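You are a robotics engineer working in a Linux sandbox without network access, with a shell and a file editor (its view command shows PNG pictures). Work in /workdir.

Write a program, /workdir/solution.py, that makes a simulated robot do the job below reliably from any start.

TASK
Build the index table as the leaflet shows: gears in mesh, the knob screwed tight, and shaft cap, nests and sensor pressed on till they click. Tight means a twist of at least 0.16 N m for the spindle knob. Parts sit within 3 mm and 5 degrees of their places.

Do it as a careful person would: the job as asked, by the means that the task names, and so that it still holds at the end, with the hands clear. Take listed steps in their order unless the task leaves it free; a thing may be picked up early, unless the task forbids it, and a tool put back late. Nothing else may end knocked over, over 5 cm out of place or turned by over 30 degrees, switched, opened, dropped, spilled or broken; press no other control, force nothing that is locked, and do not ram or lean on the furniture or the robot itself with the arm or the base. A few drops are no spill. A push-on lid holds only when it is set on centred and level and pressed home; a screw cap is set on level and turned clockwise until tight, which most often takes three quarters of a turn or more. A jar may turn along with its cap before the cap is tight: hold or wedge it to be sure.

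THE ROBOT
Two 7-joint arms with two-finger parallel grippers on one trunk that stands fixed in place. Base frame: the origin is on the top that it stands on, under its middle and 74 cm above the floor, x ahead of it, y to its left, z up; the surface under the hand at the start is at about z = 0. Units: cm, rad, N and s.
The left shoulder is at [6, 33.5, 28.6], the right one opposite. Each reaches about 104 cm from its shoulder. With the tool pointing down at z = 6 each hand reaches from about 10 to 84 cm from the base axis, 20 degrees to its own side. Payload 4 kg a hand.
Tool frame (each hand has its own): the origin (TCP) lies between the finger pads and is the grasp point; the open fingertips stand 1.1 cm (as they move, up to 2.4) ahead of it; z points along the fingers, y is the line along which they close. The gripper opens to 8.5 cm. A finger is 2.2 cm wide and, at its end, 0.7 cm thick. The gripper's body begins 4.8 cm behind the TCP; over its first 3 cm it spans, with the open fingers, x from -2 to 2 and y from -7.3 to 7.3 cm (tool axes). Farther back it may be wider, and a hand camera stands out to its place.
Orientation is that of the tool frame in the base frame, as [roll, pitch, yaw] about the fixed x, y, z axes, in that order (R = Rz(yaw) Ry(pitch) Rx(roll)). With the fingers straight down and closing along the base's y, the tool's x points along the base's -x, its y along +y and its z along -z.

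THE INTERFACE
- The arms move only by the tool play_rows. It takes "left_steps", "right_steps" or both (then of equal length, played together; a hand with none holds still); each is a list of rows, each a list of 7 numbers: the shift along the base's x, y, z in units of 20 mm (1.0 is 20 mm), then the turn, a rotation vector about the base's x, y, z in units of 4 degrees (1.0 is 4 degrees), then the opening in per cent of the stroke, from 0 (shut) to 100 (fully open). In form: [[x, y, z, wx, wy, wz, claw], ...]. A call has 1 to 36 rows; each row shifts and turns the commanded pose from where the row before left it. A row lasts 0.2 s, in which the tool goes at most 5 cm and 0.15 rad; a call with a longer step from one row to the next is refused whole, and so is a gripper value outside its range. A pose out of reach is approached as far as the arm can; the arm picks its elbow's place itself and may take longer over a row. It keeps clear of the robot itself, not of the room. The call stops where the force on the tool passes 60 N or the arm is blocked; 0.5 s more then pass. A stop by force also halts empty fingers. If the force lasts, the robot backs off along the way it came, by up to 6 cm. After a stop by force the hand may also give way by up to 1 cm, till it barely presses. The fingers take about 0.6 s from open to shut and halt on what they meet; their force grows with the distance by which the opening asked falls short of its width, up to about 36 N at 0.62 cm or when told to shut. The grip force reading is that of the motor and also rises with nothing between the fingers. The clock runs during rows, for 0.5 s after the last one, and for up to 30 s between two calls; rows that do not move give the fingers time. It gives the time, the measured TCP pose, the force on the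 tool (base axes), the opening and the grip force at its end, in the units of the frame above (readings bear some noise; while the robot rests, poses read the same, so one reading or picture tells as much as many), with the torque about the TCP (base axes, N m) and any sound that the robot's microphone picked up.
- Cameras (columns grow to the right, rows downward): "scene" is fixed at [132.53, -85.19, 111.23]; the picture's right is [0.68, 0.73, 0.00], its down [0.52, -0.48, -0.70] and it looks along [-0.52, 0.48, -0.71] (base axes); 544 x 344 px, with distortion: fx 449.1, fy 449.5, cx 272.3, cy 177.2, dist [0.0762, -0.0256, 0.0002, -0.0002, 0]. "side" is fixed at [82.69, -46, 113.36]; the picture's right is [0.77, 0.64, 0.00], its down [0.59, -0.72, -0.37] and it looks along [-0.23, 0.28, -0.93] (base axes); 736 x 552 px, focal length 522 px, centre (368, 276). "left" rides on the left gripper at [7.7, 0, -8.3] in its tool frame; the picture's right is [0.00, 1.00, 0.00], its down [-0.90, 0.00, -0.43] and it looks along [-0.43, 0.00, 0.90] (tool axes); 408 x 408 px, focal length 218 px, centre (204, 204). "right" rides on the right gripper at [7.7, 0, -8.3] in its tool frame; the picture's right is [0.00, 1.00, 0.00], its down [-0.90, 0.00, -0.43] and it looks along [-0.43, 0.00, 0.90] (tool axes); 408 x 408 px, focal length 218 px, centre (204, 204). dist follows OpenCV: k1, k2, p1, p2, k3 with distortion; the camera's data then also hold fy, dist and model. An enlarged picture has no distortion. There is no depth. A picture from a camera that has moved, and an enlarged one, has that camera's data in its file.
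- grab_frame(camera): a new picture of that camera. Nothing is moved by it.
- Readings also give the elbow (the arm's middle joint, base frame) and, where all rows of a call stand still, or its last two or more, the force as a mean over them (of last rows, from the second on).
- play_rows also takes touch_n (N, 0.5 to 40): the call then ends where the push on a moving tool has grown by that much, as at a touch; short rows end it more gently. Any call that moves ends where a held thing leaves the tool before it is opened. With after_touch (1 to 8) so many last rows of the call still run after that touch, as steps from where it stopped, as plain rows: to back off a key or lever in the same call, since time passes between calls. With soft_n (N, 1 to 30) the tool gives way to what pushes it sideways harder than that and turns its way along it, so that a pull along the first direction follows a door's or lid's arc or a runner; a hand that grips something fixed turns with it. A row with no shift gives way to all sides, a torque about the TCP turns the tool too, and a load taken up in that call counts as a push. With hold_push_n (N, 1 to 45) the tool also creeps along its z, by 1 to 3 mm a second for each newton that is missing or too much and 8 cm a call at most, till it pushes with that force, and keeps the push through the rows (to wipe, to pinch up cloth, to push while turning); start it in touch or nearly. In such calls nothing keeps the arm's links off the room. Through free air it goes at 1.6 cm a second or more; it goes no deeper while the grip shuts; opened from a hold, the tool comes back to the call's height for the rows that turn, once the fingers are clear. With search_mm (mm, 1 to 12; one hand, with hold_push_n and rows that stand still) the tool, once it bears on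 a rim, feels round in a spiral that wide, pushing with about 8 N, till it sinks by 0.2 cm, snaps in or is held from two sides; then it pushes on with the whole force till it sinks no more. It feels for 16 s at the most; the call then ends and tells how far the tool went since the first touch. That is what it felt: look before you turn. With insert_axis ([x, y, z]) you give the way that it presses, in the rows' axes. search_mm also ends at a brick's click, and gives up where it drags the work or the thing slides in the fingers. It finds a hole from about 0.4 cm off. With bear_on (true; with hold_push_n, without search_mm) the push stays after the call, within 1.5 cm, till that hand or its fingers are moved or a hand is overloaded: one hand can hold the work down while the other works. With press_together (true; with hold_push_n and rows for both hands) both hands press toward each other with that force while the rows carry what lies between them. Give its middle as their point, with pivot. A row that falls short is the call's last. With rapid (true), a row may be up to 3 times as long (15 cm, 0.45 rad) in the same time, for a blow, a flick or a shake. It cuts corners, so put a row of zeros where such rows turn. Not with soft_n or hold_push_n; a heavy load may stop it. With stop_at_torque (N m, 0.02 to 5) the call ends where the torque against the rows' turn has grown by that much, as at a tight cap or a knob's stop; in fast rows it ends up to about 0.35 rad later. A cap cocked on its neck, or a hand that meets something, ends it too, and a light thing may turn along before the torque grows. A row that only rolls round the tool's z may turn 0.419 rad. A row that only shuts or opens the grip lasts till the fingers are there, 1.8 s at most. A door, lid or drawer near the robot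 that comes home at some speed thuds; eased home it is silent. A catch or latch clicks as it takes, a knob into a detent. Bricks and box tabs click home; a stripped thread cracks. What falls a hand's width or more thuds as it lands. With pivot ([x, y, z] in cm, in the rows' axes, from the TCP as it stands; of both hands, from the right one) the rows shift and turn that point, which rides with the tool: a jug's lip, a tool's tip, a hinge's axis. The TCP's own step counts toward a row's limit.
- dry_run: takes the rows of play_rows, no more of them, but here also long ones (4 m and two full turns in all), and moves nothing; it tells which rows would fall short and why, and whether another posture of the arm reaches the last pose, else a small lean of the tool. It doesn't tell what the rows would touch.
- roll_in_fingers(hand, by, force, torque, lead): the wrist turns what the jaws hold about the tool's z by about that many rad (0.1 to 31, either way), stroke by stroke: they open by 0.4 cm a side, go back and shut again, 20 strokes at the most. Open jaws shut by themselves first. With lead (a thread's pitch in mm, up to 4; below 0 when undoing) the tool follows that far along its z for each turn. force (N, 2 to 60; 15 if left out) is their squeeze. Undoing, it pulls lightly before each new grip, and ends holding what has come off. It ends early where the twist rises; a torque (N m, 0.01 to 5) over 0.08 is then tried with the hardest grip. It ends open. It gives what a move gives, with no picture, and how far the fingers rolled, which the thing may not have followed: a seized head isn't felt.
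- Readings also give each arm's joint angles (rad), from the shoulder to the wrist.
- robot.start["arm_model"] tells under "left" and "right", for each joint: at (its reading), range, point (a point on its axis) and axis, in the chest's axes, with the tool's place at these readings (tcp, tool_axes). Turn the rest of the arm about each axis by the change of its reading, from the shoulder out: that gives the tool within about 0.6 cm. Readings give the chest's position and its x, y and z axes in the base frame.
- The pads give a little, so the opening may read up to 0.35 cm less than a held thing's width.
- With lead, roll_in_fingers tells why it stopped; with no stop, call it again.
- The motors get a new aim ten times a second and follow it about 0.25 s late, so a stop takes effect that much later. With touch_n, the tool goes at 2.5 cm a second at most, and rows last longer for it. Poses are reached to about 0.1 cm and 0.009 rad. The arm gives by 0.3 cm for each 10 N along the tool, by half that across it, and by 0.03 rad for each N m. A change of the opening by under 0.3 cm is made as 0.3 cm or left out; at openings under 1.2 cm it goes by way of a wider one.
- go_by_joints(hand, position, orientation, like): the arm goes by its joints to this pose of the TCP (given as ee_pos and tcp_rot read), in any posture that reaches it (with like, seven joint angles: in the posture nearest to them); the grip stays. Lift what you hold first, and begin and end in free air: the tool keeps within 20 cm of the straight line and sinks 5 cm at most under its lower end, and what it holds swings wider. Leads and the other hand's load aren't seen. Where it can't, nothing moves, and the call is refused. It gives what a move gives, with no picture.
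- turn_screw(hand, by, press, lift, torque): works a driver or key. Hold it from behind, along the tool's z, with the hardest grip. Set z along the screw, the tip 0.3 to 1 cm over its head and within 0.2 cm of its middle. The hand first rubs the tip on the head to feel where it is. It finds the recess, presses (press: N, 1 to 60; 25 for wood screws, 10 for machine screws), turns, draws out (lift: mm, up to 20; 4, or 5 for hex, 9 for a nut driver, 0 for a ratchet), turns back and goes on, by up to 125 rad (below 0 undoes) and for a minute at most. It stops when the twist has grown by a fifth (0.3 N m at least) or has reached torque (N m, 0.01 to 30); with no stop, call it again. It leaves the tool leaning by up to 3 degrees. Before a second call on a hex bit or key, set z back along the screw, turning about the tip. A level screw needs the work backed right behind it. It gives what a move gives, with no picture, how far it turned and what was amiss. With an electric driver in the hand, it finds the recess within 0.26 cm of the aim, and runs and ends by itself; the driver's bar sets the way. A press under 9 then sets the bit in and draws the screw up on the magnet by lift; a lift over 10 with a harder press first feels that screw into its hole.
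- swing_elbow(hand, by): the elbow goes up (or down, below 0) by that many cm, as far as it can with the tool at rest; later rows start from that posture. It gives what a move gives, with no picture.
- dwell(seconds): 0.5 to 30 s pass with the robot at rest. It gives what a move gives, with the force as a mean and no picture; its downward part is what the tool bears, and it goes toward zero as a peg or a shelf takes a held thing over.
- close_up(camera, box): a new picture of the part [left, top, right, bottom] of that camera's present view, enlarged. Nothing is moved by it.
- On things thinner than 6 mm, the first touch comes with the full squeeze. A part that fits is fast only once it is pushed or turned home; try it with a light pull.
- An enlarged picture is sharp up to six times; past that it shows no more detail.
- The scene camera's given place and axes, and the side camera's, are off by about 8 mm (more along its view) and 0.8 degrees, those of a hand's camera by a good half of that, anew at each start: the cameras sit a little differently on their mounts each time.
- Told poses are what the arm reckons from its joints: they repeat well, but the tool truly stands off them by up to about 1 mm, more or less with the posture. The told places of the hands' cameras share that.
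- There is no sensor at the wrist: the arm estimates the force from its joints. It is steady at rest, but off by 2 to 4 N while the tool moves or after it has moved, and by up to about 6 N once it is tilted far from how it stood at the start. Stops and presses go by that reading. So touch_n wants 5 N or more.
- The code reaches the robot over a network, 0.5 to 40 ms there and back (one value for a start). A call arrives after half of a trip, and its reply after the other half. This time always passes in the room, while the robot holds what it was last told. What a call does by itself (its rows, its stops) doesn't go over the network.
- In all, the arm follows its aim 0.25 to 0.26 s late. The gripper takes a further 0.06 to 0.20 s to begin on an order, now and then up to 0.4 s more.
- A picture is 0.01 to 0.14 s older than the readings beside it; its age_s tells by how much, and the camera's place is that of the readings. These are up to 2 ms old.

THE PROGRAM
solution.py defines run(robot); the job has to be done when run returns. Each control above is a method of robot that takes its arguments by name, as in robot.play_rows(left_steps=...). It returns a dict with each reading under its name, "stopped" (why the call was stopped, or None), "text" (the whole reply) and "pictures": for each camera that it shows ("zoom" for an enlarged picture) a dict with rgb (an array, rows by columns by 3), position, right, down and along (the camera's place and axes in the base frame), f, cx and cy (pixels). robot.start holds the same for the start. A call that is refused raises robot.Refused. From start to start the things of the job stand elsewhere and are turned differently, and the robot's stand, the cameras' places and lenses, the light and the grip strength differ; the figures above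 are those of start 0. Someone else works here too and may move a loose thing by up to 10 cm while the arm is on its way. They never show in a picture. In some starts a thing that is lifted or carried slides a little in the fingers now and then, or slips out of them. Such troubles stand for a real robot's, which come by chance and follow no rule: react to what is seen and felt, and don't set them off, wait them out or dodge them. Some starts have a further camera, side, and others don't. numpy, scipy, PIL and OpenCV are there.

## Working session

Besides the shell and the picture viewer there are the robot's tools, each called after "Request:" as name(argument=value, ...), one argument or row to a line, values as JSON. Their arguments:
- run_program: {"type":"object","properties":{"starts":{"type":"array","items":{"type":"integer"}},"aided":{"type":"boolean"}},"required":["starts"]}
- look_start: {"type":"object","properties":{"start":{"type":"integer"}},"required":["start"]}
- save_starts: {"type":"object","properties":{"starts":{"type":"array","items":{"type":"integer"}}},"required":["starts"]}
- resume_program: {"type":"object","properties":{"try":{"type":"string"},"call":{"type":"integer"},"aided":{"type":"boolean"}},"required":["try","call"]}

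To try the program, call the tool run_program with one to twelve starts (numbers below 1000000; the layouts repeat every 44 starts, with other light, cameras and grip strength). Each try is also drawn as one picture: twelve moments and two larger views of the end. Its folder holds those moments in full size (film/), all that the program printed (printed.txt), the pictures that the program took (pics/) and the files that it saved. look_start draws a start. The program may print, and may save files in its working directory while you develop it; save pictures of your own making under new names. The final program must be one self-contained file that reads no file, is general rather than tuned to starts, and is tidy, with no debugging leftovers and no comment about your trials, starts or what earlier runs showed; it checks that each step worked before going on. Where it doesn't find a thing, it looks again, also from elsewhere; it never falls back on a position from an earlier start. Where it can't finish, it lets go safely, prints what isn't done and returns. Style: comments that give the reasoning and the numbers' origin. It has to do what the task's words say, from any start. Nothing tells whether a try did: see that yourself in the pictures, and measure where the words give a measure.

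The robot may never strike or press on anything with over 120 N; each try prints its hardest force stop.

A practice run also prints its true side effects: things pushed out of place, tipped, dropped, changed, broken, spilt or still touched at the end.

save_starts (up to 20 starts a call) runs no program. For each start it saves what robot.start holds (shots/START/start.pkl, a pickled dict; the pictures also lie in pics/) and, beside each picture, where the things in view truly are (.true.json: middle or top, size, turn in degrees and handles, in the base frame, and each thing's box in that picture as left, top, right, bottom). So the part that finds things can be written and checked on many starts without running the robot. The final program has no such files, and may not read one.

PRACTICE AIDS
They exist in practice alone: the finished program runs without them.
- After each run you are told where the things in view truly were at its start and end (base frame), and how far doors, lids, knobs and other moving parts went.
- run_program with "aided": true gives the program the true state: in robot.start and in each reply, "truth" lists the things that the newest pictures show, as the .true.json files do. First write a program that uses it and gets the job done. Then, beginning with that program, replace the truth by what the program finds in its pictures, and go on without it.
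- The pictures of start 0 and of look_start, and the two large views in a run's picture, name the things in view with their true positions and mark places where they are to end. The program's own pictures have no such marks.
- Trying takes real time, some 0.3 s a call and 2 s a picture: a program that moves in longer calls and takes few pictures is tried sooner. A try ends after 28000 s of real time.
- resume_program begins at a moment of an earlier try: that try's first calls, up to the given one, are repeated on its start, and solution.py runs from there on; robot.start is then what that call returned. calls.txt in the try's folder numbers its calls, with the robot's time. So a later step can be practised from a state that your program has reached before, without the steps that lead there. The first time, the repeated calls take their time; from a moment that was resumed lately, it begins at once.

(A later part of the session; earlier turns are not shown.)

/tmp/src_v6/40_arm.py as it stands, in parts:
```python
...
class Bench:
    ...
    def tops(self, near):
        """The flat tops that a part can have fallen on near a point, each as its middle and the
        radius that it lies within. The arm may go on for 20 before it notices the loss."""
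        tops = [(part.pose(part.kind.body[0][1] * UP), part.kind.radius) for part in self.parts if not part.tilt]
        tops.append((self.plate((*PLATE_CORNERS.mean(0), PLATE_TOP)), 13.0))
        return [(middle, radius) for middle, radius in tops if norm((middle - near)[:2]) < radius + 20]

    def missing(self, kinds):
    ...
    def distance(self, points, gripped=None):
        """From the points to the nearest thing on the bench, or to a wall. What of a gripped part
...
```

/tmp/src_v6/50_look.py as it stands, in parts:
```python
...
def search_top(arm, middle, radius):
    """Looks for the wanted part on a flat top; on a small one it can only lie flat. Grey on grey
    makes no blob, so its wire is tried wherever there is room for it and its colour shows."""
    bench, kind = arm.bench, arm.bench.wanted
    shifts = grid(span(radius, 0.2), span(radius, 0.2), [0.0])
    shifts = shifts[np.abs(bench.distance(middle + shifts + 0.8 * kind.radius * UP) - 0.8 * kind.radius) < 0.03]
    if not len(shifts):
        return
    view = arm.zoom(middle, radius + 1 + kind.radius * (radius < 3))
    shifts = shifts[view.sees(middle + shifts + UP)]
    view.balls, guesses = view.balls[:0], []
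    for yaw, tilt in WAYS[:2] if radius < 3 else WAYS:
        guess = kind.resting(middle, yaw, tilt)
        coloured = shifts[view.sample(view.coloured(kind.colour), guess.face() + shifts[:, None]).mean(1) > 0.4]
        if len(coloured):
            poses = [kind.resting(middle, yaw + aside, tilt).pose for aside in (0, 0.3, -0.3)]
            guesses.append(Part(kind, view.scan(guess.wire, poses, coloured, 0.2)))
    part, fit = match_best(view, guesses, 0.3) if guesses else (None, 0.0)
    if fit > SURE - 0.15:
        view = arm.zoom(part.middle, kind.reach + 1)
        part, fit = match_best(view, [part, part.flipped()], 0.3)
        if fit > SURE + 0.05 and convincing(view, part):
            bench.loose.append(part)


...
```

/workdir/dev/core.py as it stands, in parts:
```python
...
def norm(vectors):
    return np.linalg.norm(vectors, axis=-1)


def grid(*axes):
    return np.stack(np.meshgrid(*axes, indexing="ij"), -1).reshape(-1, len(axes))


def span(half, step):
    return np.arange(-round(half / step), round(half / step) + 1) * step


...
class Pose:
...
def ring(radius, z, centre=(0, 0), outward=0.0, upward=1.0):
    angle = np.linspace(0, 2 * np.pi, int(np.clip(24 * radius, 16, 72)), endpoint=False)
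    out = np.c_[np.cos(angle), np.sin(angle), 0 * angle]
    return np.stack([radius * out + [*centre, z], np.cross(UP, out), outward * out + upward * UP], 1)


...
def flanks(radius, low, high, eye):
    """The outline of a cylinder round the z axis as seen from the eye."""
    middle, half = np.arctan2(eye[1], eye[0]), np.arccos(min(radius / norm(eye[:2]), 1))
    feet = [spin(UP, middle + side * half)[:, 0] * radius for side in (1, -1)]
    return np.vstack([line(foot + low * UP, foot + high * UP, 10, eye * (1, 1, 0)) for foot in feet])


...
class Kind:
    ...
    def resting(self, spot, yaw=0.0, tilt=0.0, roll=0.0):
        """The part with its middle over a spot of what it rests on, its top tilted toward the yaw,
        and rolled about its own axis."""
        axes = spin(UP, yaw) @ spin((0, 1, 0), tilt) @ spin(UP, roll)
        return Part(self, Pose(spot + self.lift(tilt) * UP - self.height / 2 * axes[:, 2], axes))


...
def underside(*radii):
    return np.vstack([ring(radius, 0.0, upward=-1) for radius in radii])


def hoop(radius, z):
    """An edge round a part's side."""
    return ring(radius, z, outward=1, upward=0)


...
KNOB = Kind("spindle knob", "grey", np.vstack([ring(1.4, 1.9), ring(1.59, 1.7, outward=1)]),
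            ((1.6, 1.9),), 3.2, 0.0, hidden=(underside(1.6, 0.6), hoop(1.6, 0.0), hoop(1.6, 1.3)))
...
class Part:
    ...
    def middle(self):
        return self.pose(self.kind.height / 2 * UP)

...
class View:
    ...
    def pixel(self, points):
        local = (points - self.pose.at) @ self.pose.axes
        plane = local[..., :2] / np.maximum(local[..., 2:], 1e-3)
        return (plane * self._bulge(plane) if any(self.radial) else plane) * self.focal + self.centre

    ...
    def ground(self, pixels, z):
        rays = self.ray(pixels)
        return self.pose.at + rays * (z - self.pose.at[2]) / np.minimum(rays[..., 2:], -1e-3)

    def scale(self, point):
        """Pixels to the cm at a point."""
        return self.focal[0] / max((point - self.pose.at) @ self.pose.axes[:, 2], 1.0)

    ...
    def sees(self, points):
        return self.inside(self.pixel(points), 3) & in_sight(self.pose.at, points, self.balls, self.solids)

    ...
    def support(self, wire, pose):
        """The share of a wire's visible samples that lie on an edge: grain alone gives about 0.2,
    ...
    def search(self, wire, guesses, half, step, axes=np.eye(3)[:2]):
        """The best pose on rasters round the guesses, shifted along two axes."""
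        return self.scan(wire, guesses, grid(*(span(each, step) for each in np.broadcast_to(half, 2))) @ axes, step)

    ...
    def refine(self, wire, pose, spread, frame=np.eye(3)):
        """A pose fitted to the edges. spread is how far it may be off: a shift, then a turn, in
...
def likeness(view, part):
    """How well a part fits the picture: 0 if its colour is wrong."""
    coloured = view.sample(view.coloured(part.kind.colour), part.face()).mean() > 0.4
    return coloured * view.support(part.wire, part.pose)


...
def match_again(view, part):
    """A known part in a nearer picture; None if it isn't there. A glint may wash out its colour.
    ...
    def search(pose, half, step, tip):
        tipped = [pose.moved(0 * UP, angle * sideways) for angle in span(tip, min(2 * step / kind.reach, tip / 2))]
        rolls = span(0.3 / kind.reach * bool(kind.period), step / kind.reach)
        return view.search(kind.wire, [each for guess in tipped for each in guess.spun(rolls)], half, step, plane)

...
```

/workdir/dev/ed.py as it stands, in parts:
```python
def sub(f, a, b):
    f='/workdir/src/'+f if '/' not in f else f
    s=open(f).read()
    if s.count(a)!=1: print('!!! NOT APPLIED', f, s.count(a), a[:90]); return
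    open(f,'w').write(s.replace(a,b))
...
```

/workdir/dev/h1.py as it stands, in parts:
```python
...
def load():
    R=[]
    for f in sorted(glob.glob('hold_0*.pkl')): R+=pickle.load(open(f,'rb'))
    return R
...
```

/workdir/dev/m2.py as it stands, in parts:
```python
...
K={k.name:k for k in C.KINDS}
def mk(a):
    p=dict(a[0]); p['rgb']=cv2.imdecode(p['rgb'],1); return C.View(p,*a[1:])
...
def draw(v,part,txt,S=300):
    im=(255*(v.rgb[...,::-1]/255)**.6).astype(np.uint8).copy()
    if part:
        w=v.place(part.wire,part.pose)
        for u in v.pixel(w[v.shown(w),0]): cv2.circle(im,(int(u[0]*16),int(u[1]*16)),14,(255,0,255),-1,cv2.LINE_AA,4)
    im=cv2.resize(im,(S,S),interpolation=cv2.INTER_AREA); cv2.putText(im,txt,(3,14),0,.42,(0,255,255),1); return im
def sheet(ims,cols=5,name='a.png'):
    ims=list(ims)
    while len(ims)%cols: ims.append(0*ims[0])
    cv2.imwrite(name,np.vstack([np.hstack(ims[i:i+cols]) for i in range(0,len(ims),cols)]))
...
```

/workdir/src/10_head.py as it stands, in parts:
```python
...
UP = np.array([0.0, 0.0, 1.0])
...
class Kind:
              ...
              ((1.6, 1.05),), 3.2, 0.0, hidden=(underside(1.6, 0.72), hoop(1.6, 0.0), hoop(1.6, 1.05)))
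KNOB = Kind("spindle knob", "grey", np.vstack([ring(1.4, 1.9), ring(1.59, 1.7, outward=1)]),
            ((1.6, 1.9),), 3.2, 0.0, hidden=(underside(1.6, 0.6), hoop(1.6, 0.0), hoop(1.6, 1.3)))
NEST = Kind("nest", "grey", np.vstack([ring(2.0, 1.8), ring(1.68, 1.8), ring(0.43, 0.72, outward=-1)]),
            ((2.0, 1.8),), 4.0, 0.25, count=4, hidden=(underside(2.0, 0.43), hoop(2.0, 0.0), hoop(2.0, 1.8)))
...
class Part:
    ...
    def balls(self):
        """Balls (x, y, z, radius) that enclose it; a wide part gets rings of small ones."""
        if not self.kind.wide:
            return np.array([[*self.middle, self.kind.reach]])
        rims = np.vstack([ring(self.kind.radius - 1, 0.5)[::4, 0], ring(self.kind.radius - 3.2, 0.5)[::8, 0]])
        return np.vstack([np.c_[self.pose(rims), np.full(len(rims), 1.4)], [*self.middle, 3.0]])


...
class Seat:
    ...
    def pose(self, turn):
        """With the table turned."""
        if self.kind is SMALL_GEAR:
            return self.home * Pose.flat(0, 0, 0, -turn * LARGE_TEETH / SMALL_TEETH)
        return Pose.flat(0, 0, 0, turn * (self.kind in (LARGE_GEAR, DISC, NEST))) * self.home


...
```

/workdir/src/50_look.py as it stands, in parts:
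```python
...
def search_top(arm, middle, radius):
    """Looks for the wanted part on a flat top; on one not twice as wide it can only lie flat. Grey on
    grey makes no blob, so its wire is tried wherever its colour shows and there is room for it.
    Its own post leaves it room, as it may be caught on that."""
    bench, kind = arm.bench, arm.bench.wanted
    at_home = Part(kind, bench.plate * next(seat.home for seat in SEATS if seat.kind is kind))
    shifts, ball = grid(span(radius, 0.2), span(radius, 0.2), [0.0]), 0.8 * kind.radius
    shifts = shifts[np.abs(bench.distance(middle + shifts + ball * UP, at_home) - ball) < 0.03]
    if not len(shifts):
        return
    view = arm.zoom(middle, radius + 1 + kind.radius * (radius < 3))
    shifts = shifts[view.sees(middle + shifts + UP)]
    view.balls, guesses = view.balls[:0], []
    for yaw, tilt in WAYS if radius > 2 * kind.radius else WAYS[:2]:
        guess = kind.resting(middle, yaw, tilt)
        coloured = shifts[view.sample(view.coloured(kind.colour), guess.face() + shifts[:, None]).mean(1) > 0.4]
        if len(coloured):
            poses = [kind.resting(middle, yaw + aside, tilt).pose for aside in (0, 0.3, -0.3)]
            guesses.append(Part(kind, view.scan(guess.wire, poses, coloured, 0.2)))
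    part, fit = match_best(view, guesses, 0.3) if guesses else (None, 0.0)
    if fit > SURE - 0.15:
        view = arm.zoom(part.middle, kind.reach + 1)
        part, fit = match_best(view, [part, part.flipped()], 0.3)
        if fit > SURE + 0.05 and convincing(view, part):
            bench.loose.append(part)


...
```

```bash
cd /workdir/dev; sed -n 1,21p ../runs/024_start167/dev.txt | cut -c1-170; awk '/DROP #/{f=1} f' ../runs/024_start167/dev.txt | grep -v search_top | cut -c1-200 | head -70; echo; awk '/DROP #/{f=1} f' ../runs/024_start159/dev.txt | grep -v search_top | cut -c1-250| head -50
```

```text
   find_plate #0 1.67
   find_leaflet #0 1.30 [58. 32.  0.] -92
  blob #29 red [32.55 43.23] w 15.7 -> ('index disc', array([31.97, 45.84]), 6, 0)
  blob #30 yellow [42.51 28.17] w 3.8 -> ('collar', array([42.53, 28.15]), 0, 0)
  blob #31 grey [14.96 19.73] w 3.0 -> ('spindle knob', array([15.28, 20.07]), 0, 0)
  blob #32 yellow [43.01  8.67] w 2.9 -> ('small gear', array([43.09,  9.58]), 11, 0)
  blob #33 grey [13.73  9.27] w 2.7 -> ('bearing', array([13.98,  8.88]), 0, 0)
  blob #34 grey [ 24.78 -19.54] w 2.5 -> None
  blob #35 blue [23.79 -5.71] w 1.8 -> ('shaft cap', array([23.68, -5.91]), 0, 0)
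  blob #38 grey [ 23.96 -24.34] w 12.2 -> None
  blob #41 grey [44.62 67.63] w 4.8 -> ('nest', array([44.45, 67.51]), 0, 0)
  blob #42 grey [24.86 67.73] w 4.7 -> ('nest', array([25.01, 67.52]), 0, 0)
  blob #43 grey [19.74 48.21] w 4.6 -> ('nest', array([19.93, 48.1 ]), 0, 0)
  blob #44 grey [21.9  59.61] w 4.5 -> ('nest', array([22.1 , 59.44]), 0, 0)
  blob #45 grey [47.89 44.25] w 1.6 -> None
  blob #48 grey [ 23.73 -24.41] w 11.6 -> ('large gear', array([ 23.57, -24.7 ]), 67, 0)
  blob #49 teal [ 40.37 -25.82] w 2.6 -> ('position sensor', array([ 40.34, -24.86]), 0, 0)
  blob #50 grey [51.1   9.86] w 2.6 -> None
  blob #51 grey [53.75  9.99] w 2.1 -> None
  blob #52 grey [56.36 10.  ] w 1.6 -> None
STEP bearing t 85.8
DROP #155 shaft cap off 5.0 at [46.54 12.65]
   TRUTH [46.52 13.06  0.7 ] tilt 180
  TROUBLE dropped
STEP shaft cap t 318.8
   match_table #161 -0.4 fit 0.89
   match_seated #162 [ 0.13  0.13 -0.21] fit 0.00
   match_seated #164 [ 0.13 -0.01 -0.16] fit 0.00
   match_seated #166 [-0.15 -0.12  1.11] fit 0.00
   match_seated #168 [0. 0. 0.] fit 0.00
  blob #172 grey [50.77  9.92] w 2.4 -> None
  blob #173 grey [53.18  9.97] w 2.2 -> None
  blob #183 grey [47.24 49.89] w 3.3 -> None
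  blob #184 grey [ 5.14 28.73] w 2.0 -> None
  blob #185 grey [ 2.05 30.34] w 1.9 -> None
  blob #186 grey [ 7.52 28.62] w 1.6 -> None
  blob #189 grey [51.04 10.06] w 3.0 -> None
  blob #197 grey [57.18  9.89] w 1.4 -> None
  blob #201 grey [50.76 10.22] w 3.3 -> None
  blob #204 grey [48.03 49.12] w 4.8 -> None
  blob #205 grey [51.49 10.3 ] w 3.1 -> None
  blob #206 grey [48.03 44.11] w 1.7 -> None
  blob #207 grey [55.59 10.29] w 1.6 -> None
  blob #210 grey [ 7.12 28.7 ] w 2.8 -> None
  blob #211 grey [55.44 10.3 ] w 1.5 -> None
  blob #216 grey [47.5  45.91] w 3.2 -> None
  TROUBLE the shaft cap can't be found
STEP shaft cap t 400.2
   match_table #220 -0.4 fit 0.89
   match_seated #221 [-0.08 -0.02 -0.23] fit 0.00
   match_seated #223 [ 0.13  0.07 -0.35] fit 0.00
   match_seated #225 [-0.12  0.13  1.35] fit 0.00
   match_seated #227 [0. 0. 0.] fit 0.00
  blob #231 blue [ 58.85 -44.4 ] w 2.3 -> ('shaft cap', array([ 58.38, -45.04]), 91, 128)
  TROUBLE the shaft cap isn't where it was
STEP shaft cap t 458.1
  blob #242 grey [68.12 11.08] w 2.3 -> None
  blob #243 grey [52.66  9.78] w 2.3 -> None
  blob #243 grey [50.08  9.98] w 1.1 -> None
  blob #243 grey [48.03 43.9 ] w 1.0 -> None
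  blob #250 grey [71.48 60.81] w 3.6 -> None
  blob #253 grey [68.29 11.24] w 3.2 -> None
  blob #253 grey [54.73  9.75] w 1.2 -> None
  blob #253 grey [52.06  9.71] w 1.0 -> None
  blob #259 grey [47.97 43.73] w 1.6 -> None
  blob #262 grey [51.6  72.83] w 15.0 -> None
  blob #266 grey [ 7.79 28.66] w 1.2 -> None
  blob #269 grey [59.74  9.47] w 2.6 -> None
  blob #272 grey [48.03 48.04] w 4.8 -> None
  blob #273 grey [52.16 10.09] w 4.2 -> None
  blob #274 grey [49.37 54.89] w 2.4 -> None
  blob #275 grey [ 9.32 29.38] w 1.4 -> None
  TROUBLE the shaft cap can't be found

DROP #75 bearing off 8.0 at [ 1.41 -7.9 ]
   TRUTH [ 1.32 -7.87  3.5 ] tilt 0
  TROUBLE dropped
STEP bearing t 136.7
   match_seated #80 [-0.07 -0.11  2.19] fit 0.07
   match_seated #82 [ 0.02 -0.09  1.66] fit 0.09
   match_seated #84 [-0.01 -0.12  1.87] fit 0.12
   match_seated #86 [-0.08  0.13  1.29] fit 0.09
   match_seated #88 [-0.08  0.12  1.05] fit 0.08
  TROUBLE the fingers didn't get the bearing
STEP bearing t 218.1
   #120 t=270.1 play_rows {} stops so far: 1 | stopped in row 6 (left hand): the arm was blocked (hand on something outside); the commanded pose is now the measured one
  TROUBLE the left hand was stopped on its way up
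   #121 t=271.1 dwell {'seconds': 0.5} stops so far: 1
   #122 t=272.2 play_rows {} stops so far: 1
   #123 t=273.3 play_rows {} stops so far: 1
STEP bearing t 273.3
   #129 t=314.0 go_by_joints {'hand': 'left'} stops so far: 1
  blob #131 grey [82.86 -7.65] w 2.7 -> ('bearing', array([81.06, -8.26]), 93, 88)
  TROUBLE no arm can take the bearing
STEP bearing t 314.0
  TROUBLE no arm can take the bearing
STEP bearing t 314.0
  TROUBLE no arm can take the bearing
STEP bearing t 314.0
  TROUBLE no arm can take the bearing
STEP bearing t 314.0
  TROUBLE no arm can take the bearing
STEP bearing t 314.0
  TROUBLE no arm can take the bearing
STEP bearing t 314.0
  TROUBLE no arm can take the bearing
STEP bearing t 314.0
  TROUBLE no arm can take the bearing
STEP bearing t 314.0
  TROUBLE no arm can take the bearing
STEP bearing t 314.0
  TROUBLE no arm can take the bearing
STEP bearing t 314.0
  TROUBLE no arm can take the bearing
STEP bearing t 314.0
  TROUBLE no arm can take the bearing
   #132 t=344.1 go_by_joints {'hand': 'left'} stops so far: 1
```

```bash
sleep 420; cat /tmp/o1{69,67,53,63}.txt
```

```text
real 341 cpu 336 rss 293
end of log
024_start153 102
cat: /tmp/o167.txt: No such file or directory
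```

```bash
cd /workdir/dev; cat > k1.py <<'E'
from m5 import *
rs=[r for r in pickle.load(open('ids/024_start153.pkl','rb')) if r['what']=='top' and r['zooms']]
ims=[]
for r in rs:
    if r['radius']<12 and not r['res']: continue
    pl=C.Pose(*r['plate']); v=mk(r['zooms'][0]); 
    p=C.KNOB.resting(pl((10.09,6.29,3.0)),0,np.pi)
    if r['res']: v=mk(r['zooms'][-1]); p=C.Part(K[r['res'][0][0]],C.Pose(*r['res'][0][1:]))
    ims.append(draw(v,p,'%d sees %d'%(r['n'],v.sees(p.middle[None]+C.UP)[0]),408))
sheet(ims[:16],4)
E
OMP_NUM_THREADS=1 python k1.py; cat /tmp/o169.txt
```

```text
(no output)
```

View /workdir/dev/a.png

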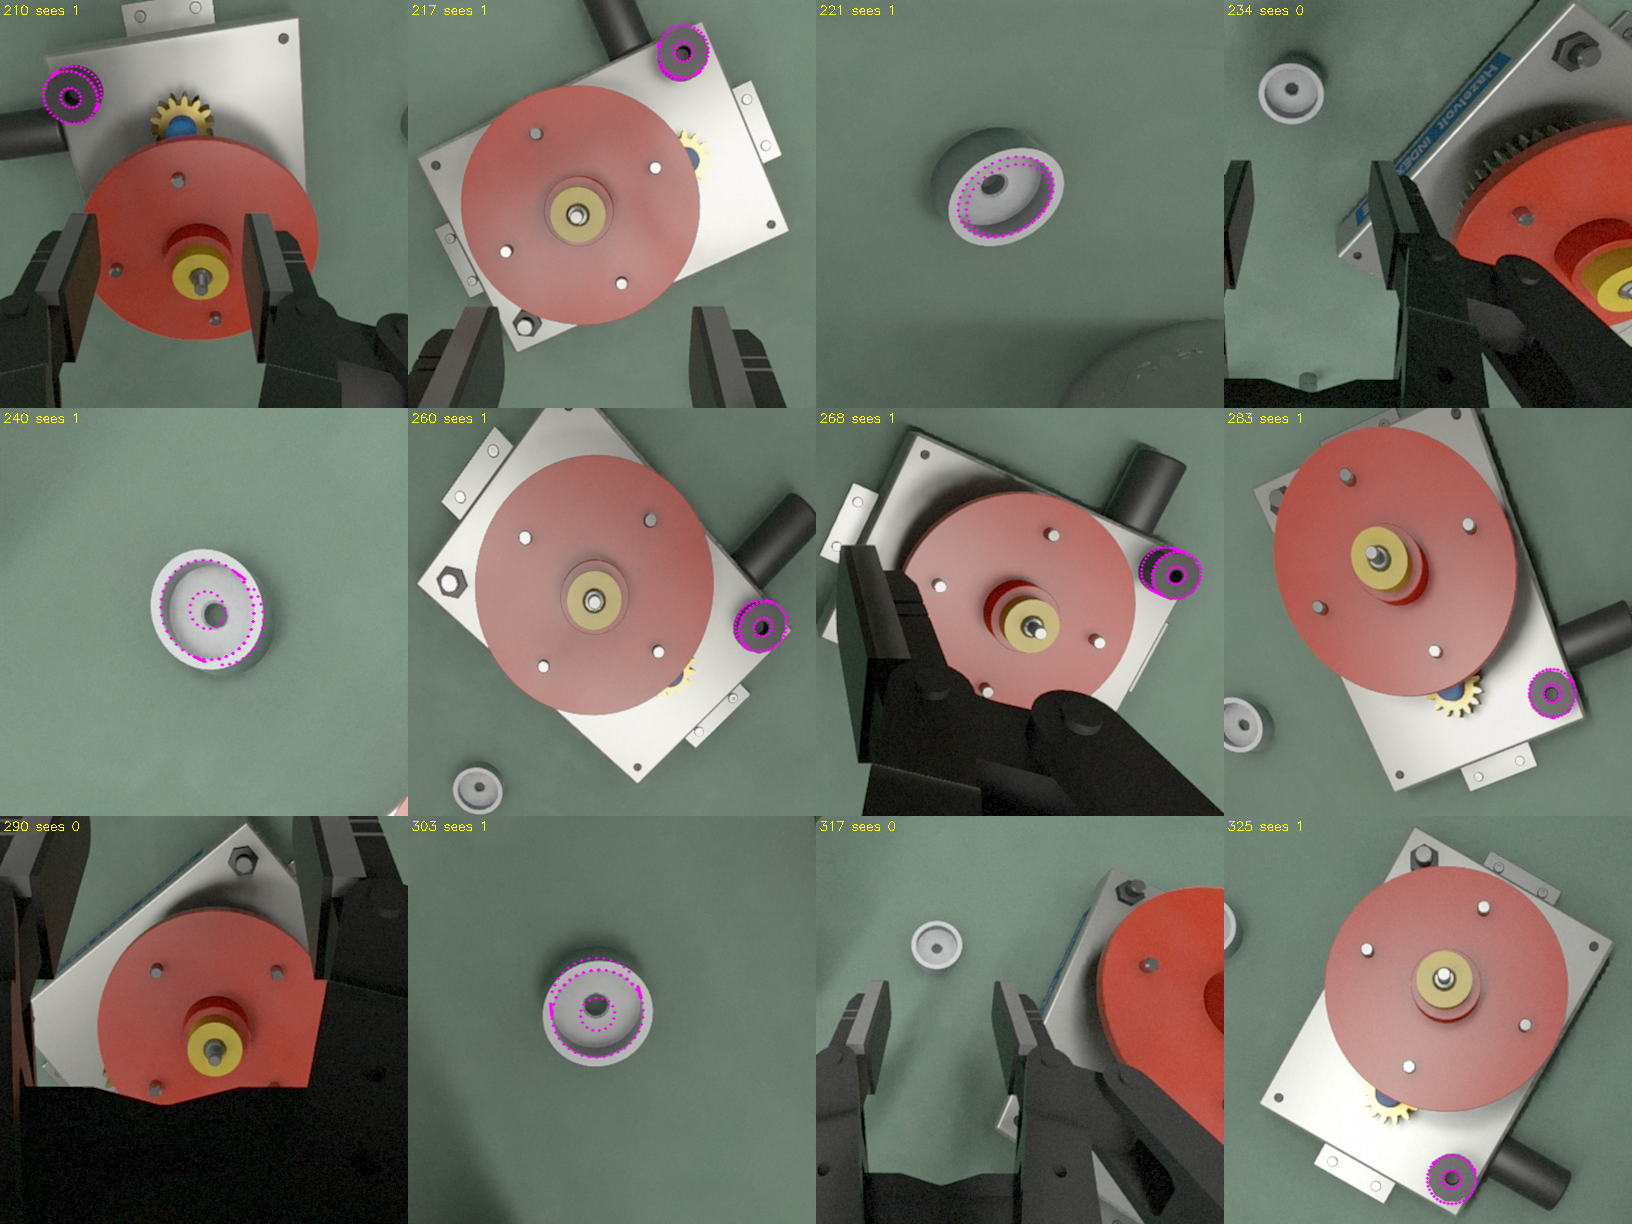

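```bash
cd /workdir/dev; while [ ! -s /tmp/o169.txt ] || ! grep -q 024_start169 /tmp/o169.txt; do sleep 10; done; cat /tmp/o169.txt; cat > k2.py <<'E'
from m5 import *
rs=pickle.load(open('ids/024_start169.pkl','rb'))
ims=[]
for r in rs:
    if r['what']=='top' or r['n']<277: continue
    if r['what']=='id' and np.linalg.norm(ground(r,1)[:2]-(26.7,-5))>1.5: continue
    v=mk(r['close'])
    g=C.KNOB.resting(np.array([26.73,-4.98,0]),0,np.pi)
    s=v.scale(g.middle)
    if s<35 and len(ims)>3: continue
    # rectify the underside's plane
    xy=C.grid(C.span(2,0.01),C.span(2,0.01))+g.middle[:2]
    px=v.pixel(np.c_[xy,np.full(len(xy),1.9)]).reshape(401,401,2).astype(np.float32)
    im=cv2.remap((255*(v.rgb[...,::-1]/255)**.6).astype(np.uint8),px[...,0],px[...,1],cv2.INTER_CUBIC)
    for rad in (45,55,150,160): cv2.circle(im,(200,200),rad,(255,0,255),1,cv2.LINE_AA)
    cv2.putText(im,'%d s%.0f'%(r['n'],s),(3,14),0,.5,(0,255,255),1); ims.append(im)
sheet(ims[:12],4)
E
OMP_NUM_THREADS=1 python k2.py
```

```text
real 653 cpu 647 rss 279
end of log
024_start169 90
```

View /workdir/dev/a.png

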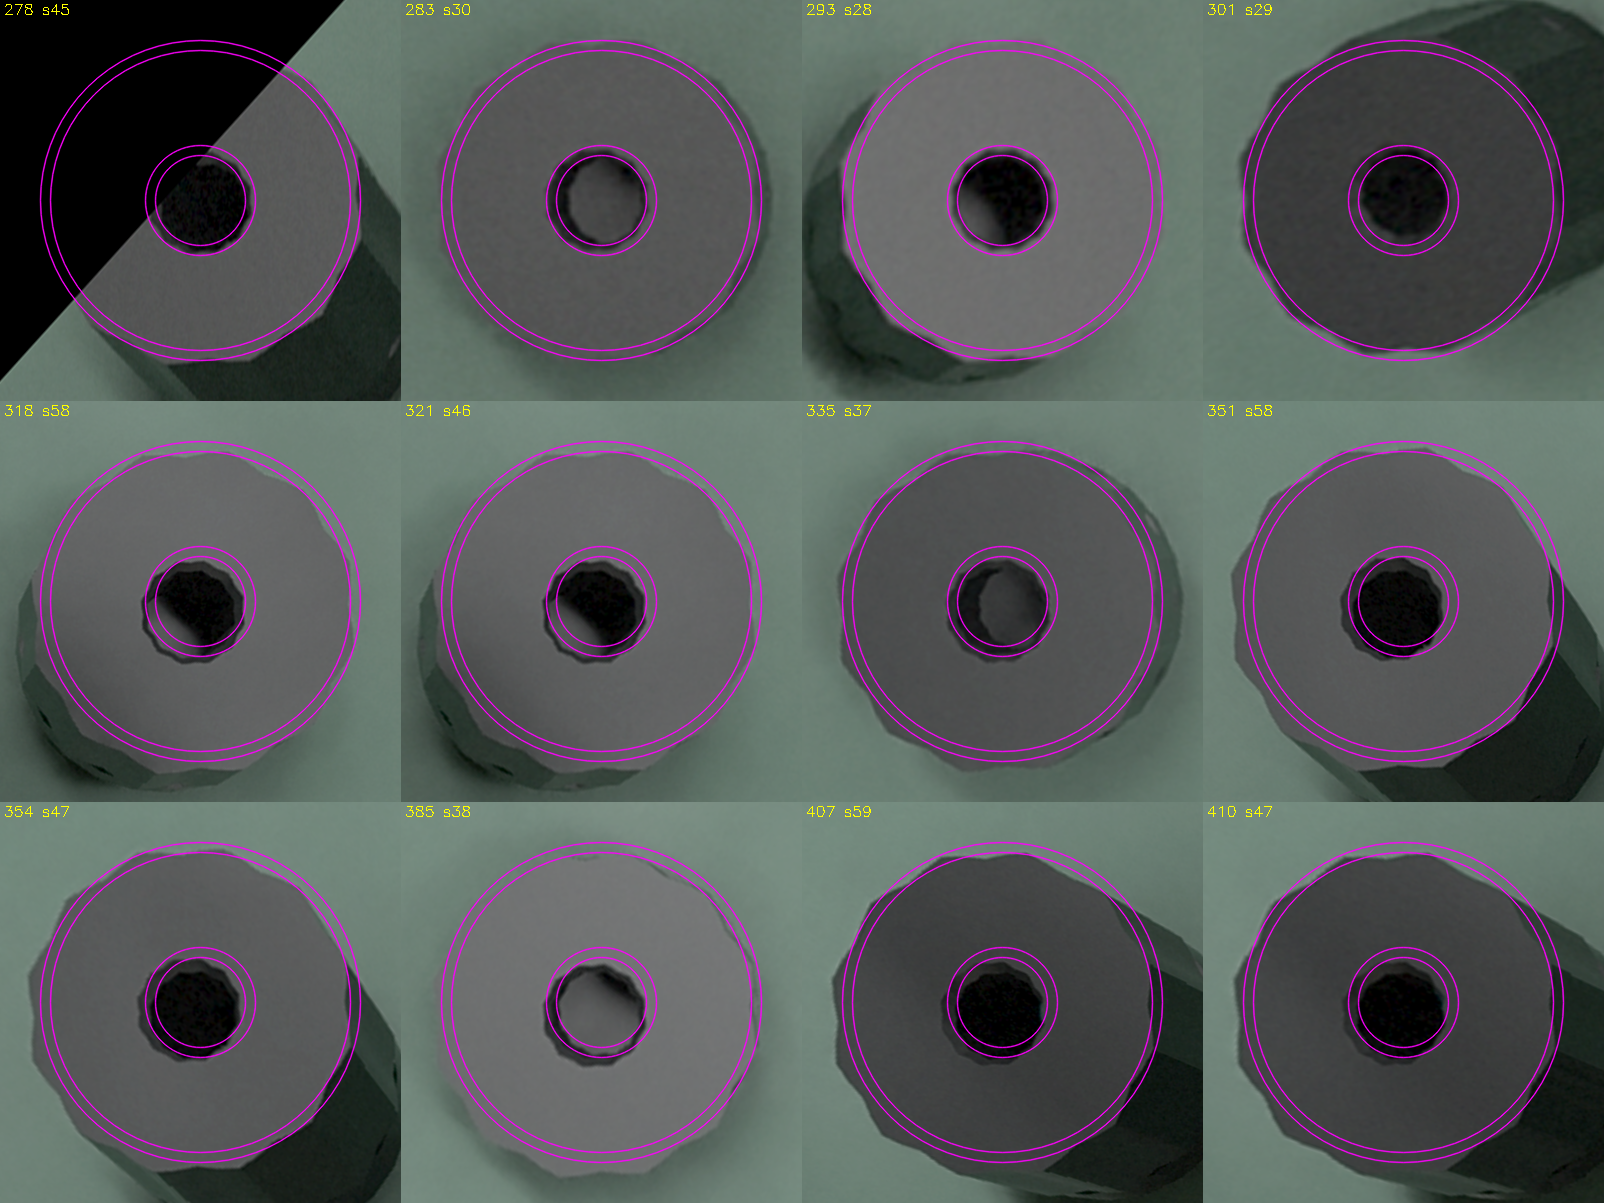

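```bash
cd /workdir/dev; cat > k3.py <<'E'
from m5 import *
rs=pickle.load(open('ids/024_start169.pkl','rb'))
vs=[]
w0=np.vstack([C.underside(1.58,0.5)])
for r in rs:
    if r['what']=='top' or r['n']<280: continue
    if r['what']=='id' and np.linalg.norm(ground(r,1)[:2]-(26.7,-5))>1.5: continue
    v=mk(r['close'])
    g=C.KNOB.resting(np.array([26.73,-4.98,0]),0,np.pi)
    p=v.search(w0,[g.pose],0.4,0.04); p=v.refine(w0,p,(.1,.1,1e-4,1e-4,1e-4,1e-4))
    vs.append((v,p,v.scale(g.middle)))
print(len(vs),np.round([x[2] for x in vs]))
def m(w): 
    s=np.array([v.support(w,p) for v,p,_ in vs]); hi=np.array([x[2]>40 for x in vs]); return '%.2f/%.2f'%(s[~hi].mean(),s[hi].mean())
for r in np.arange(1.53,1.64,0.01): print('under %.2f'%r,m(C.underside(r)))
for r in np.arange(0.4,0.56,0.01): print('under %.2f'%r,m(C.underside(r)))
for z in (1.0,1.1,1.2,1.3,1.4,1.5,1.6,1.7): print('hoop z%.1f'%z,*[m(C.hoop(r,z)) for r in (1.54,1.57,1.6,1.63)])
for r in (1.54,1.57,1.6,1.63,1.66): print('flank',r,m(lambda e:C.flanks(r,0.2,1.7,e)))
E
OMP_NUM_THREADS=1 python k3.py; python - <<'E'
import sys; sys.path.insert(0,'.')
from m5 import *
ims=[]
for f in sorted(glob.glob('ids/*.pkl')):
  for r in pickle.load(open(f,'rb')):
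    if r['what']=='look' and r['guess'][0]=='spindle knob':
        p=C.Part(C.KNOB,C.Pose(*r['guess'][1:]))
        if 0.3<p.tilt<2.8: ims.append(draw(mk(r['close']),p,'%s:%d %.2f t%.0f'%(r['run'],r['n'],r['fit'],np.degrees(p.tilt)),408))
print(len(ims)); 
if ims: sheet(ims[:12],4)
E
cat /tmp/o16[37].txt
```

```text
22 [30. 28. 29. 24. 58. 46. 27. 37. 27. 58. 47. 29. 26. 27. 30. 38. 31. 26. 59. 47. 32. 28.]
under 1.53 0.09/0.01
under 1.54 0.23/0.07
under 1.55 0.35/0.21
under 1.56 0.44/0.34
under 1.57 0.53/0.41
under 1.58 0.62/0.41
under 1.59 0.72/0.42
under 1.60 0.74/0.44
under 1.61 0.71/0.46
under 1.62 0.62/0.38
under 1.63 0.54/0.33
under 0.40 0.23/0.37
under 0.41 0.22/0.38
under 0.42 0.19/0.28
under 0.43 0.14/0.25
under 0.44 0.08/0.19
under 0.45 0.10/0.15
under 0.46 0.20/0.09
under 0.47 0.43/0.08
under 0.48 0.71/0.24
under 0.49 0.92/0.47
under 0.50 0.96/0.76
under 0.51 0.96/0.98
under 0.52 0.96/0.89
under 0.53 0.85/0.55
under 0.54 0.45/0.20
under 0.55 0.11/0.01
under 0.56 0.01/0.00
hoop z1.0 0.06/0.06 0.09/0.00 0.09/0.08 0.14/0.24
hoop z1.1 0.05/0.07 0.12/0.04 0.09/0.18 0.15/0.19
hoop z1.2 0.12/0.08 0.16/0.21 0.10/0.17 0.20/0.43
hoop z1.3 0.13/0.26 0.08/0.35 0.13/0.35 0.34/0.39
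hoop z1.4 0.09/0.36 0.08/0.26 0.20/0.13 0.44/0.37
hoop z1.5 0.02/0.29 0.06/0.17 0.41/0.18 0.59/0.49
hoop z1.6 0.01/0.08 0.25/0.05 0.68/0.46 0.66/0.42
hoop z1.7 0.16/0.06 0.76/0.36 0.75/0.83 0.11/0.05
flank 1.54 0.24/0.03
flank 1.57 0.45/0.19
flank 1.6 0.73/0.67
flank 1.63 0.66/0.17
flank 1.66 0.34/0.24
0
real 296 cpu 290 rss 269
end of log
024_start163 95
```

View /workdir/dev/a.png

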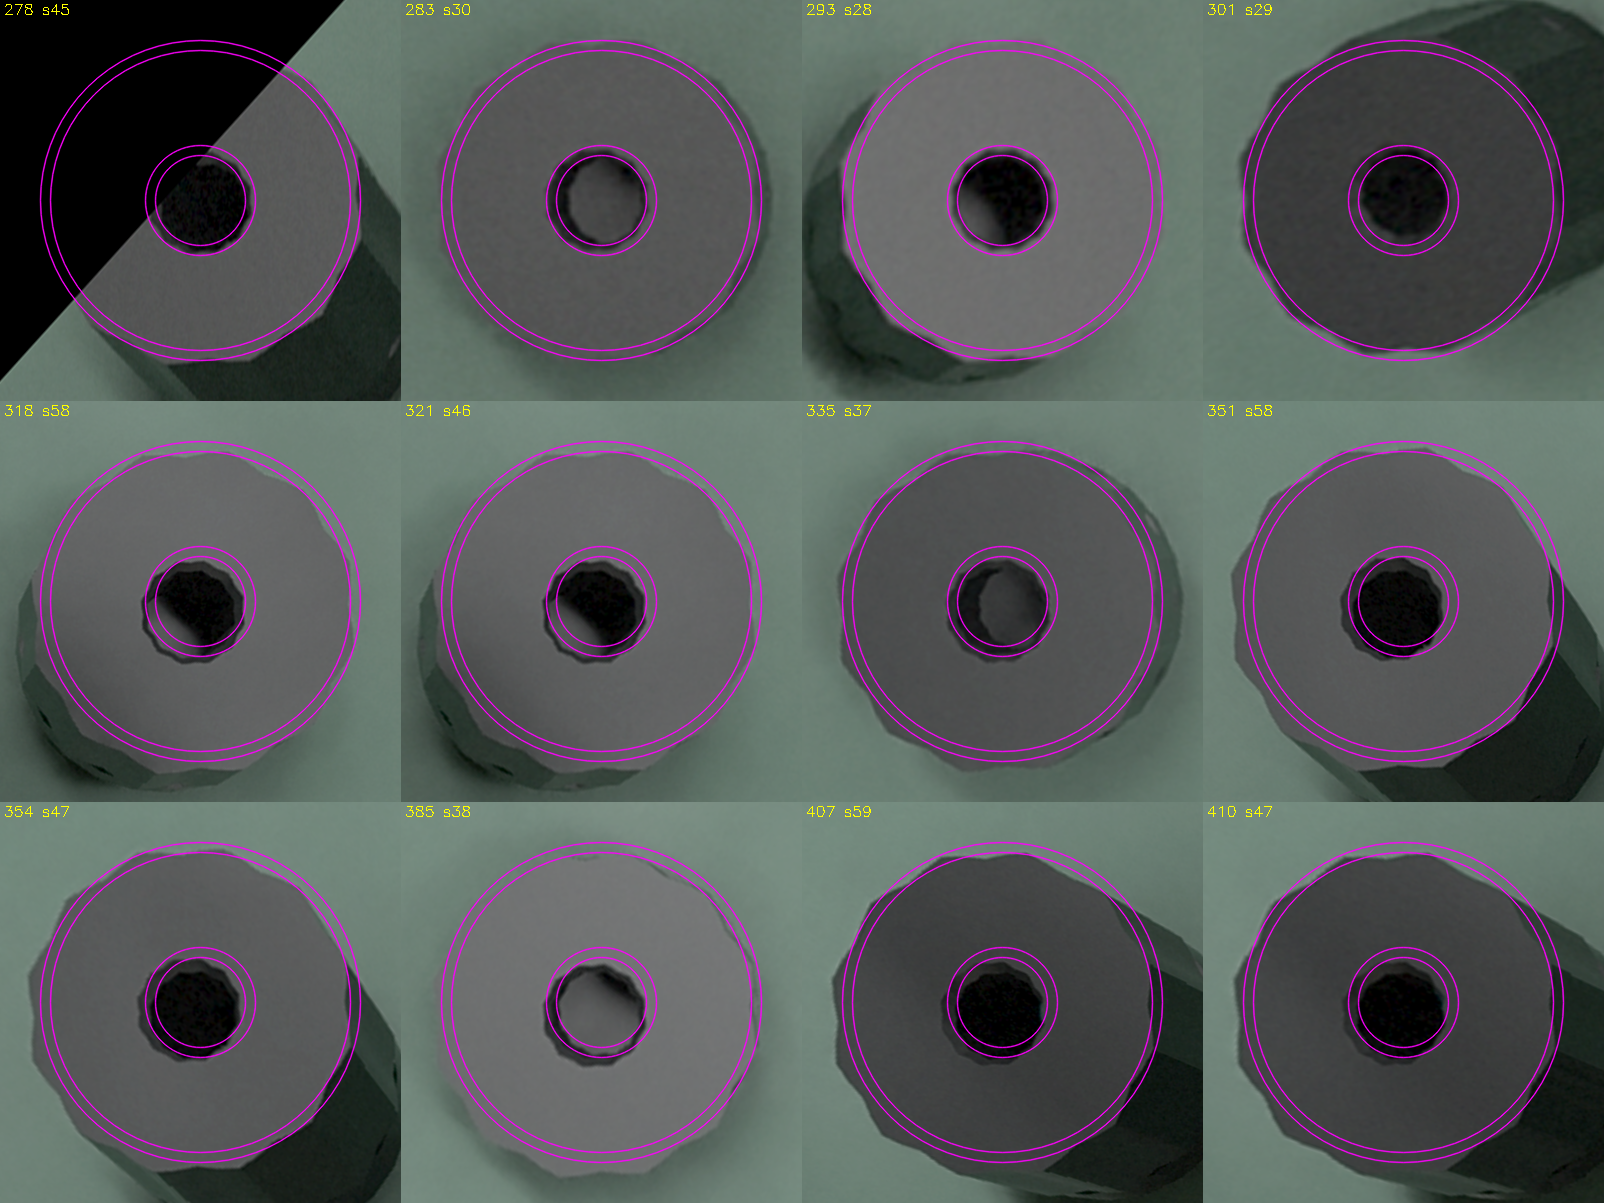

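```bash
cd /workdir/dev; cat >> k3.py <<'E'
print()
for z in (0.05,0.08,0.1,0.12,0.15): print('inner z%.2f'%z,*[m(C.ring(r,z,upward=-1)) for r in (0.39,0.40,0.41,0.42,0.43)])
E
OMP_NUM_THREADS=1 python k3.py | tail -6; cat > k1.py <<'E'
from m5 import *
rs=[r for r in pickle.load(open('ids/024_start163.pkl','rb')) if r['what']=='top' and r['zooms'] and r['wanted']=='spindle knob']
ims=[]
for r in rs:
    if r['radius']<12: continue
    pl=C.Pose(*r['plate']); v=mk(r['zooms'][0]); 
    ims.append(draw(v,None,'%d sees %d'%(r['n'],v.sees(pl((5.79,-4.32,5.8))[None])[0]),408))
sheet(ims[:8],4)
E
OMP_NUM_THREADS=1 python k1.py
```

```text
inner z0.05 0.18/0.22 0.22/0.32 0.26/0.45 0.27/0.59 0.32/0.58
inner z0.08 0.11/0.02 0.21/0.10 0.32/0.31 0.33/0.63 0.34/0.77
inner z0.10 0.09/0.01 0.19/0.06 0.31/0.26 0.36/0.59 0.37/0.79
inner z0.12 0.16/0.10 0.17/0.19 0.25/0.34 0.35/0.54 0.40/0.65
inner z0.15 0.18/0.28 0.18/0.39 0.21/0.43 0.29/0.46 0.37/0.45
```

View /workdir/dev/a.png

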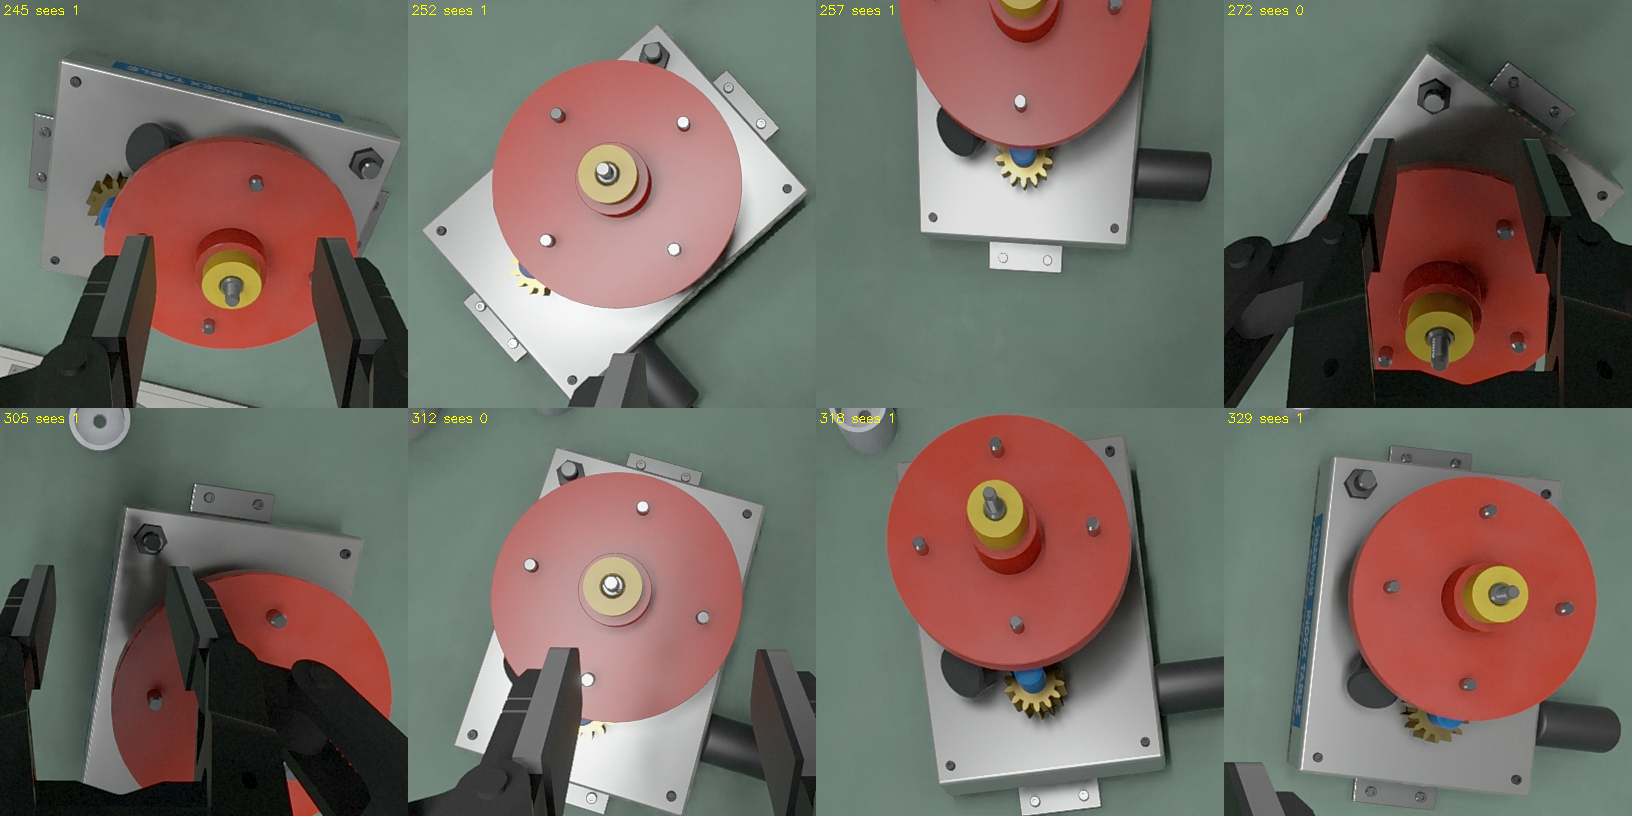

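```bash
cd /workdir; cp -r src /tmp/src_v7; PYTHONPATH=dev python - <<'E'
from ed import *
sub('src/10_head.py','''KNOB = Kind("spindle knob", "grey", np.vstack([ring(1.4, 1.9), ring(1.59, 1.7, outward=1)]),
            ((1.6, 1.9),), 3.2, 0.0, hidden=(underside(1.6, 0.6), hoop(1.6, 0.0), hoop(1.6, 1.3)))
''','''# The knob's foot is fluted; a ring fits that only roughly, so it gets half the samples.
KNOB = Kind("spindle knob", "grey", np.vstack([ring(1.4, 1.9), ring(1.59, 1.7, outward=1)]), ((1.6, 1.9),), 3.2, 0.0,
            hidden=(underside(1.6)[::2], hoop(1.6, 0.0)[::2], hoop(1.6, 1.7), underside(0.51), ring(0.43, 0.1, upward=-1)))
''')
sub('src/10_head.py','''        """Balls (x, y, z, radius) that enclose it; a wide part gets rings of small ones."""
        if not self.kind.wide:
            return np.array([[*self.middle, self.kind.reach]])
''','''        """Balls (x, y, z, radius) that enclose it; a slim part gets a row of them, a wide one rings."""
        if not self.kind.wide:
            count = max(round(0.7 * self.kind.height / self.kind.radius), 1)
            heights = (np.arange(count) + 0.5) * self.kind.height / count
            return np.c_[self.pose(np.outer(heights, UP)), np.full(count, np.hypot(self.kind.radius, heights[0]))]
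''')
sub('src/50_look.py','''    shifts, ball = grid(span(radius, 0.2), span(radius, 0.2), [0.0]), 0.8 * kind.radius
    shifts = shifts[np.abs(bench.distance(middle + shifts + ball * UP, at_home) - ball) < 0.03]
''','''    shifts = grid(span(radius, 0.2), span(radius, 0.2), [0.0])
    foot, core = (bench.distance(middle + shifts + height * UP, at_home) for height in (0.1, kind.radius))
    shifts = shifts[(np.abs(foot - 0.1) < 0.03) & (core > 0.5 * kind.radius)]
''')
sub('src/40_arm.py','''        radius that it lies within. The arm may go on for 20 before it notices the loss."""
        tops = [(part.pose(part.kind.body[0][1] * UP), part.kind.radius) for part in self.parts if not part.tilt]
''','''        radius that it lies within. The arm may go on for 20 before it notices the loss.
        A nest's own rim would pass for the knob."""
        under = [part for part in self.parts if not part.tilt and (self.wanted, part.kind) != (KNOB, NEST)]
        tops = [(part.pose(part.kind.body[0][1] * UP), part.kind.radius) for part in under]
''')
E
dev/build.sh; cd dev; export OMP_NUM_THREADS=1; cat /tmp/o167.txt; cat > k4.py <<'E'
from m5 import *
rs=pickle.load(open('ids/024_start169.pkl','rb'))
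for r in rs:
    if r['what']=='look' and r['guess'][0]=='spindle knob' and r['n']>277:
        v=mk(r['close']); g=C.Part(C.KNOB,C.Pose(*r['guess'][1:])); p=C.match_again(v,g)
        print(r['n'],'old %.2f'%r['fit'],p and ('%.2f'%C.likeness(v,p),np.degrees(p.tilt),p.spot))
E
python k4.py & python m9.py 0 1 024_start153 | cut -c1-200; wait
```

```text
Not done: fitting the shaft cap, fitting the index disc, fitting the collar, fitting the spindle knob, fitting the nest, fitting the nest, fitting the nest, fitting the nest, fitting the position sensor.
real 68 cpu 68 rss 252
024_start167 60
318 old 0.00 ('0.76', np.float64(180.0), array([26.84, -5.05,  0.  ]))
351 old 0.00 ('0.69', np.float64(180.0), array([26.8, -5.1,  0. ]))
407 old 0.00 ('0.61', np.float64(180.0), array([26.83, -5.09,  0.  ]))
153 207 spindle knob z1.8 old 0 new 0 0.39 c-30 t0 [  4.17 -16.45   2.75] conv 1 0s
153 208 spindle knob z4.0 old 0 new 0  0s
153 208 spindle knob z4.9 old 0 new 0  0s
153 208 spindle knob z5.2 old 0 new 0 0.00 c-41 t0 [ 8.85 -0.28  6.15] conv 1 0s
153 209 spindle knob z6.7 old 0 new 0  0s
153 209 spindle knob z7.9 old 0 new 0 0.44 c-8 t101 [ 6.41 -4.27  9.66] conv 0 18s
153 210 spindle knob z10.5 old 0 new 0  0s
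153 210 spindle knob z3.0 old 0 new 0 0.87 c68 t180 [10.06  6.21  3.95] conv 1 | 0.64 c26 t180 [10.06  6.2   3.95] conv 1 19s
153 214 spindle knob z1.8 old 0 new 0  0s
153 215 spindle knob z4.0 old 0 new 0  0s
153 215 spindle knob z4.9 old 0 new 0  0s
153 215 spindle knob z5.2 old 0 new 0 0.10 c-62 t0 [9.33 1.28 6.15] conv 1 0s
153 216 spindle knob z6.7 old 0 new 0  0s
153 216 spindle knob z7.9 old 0 new 0 0.71 c27 t77 [-5.49 -5.36  9.67] conv 0 16s
153 217 spindle knob z10.5 old 0 new 0  0s
```

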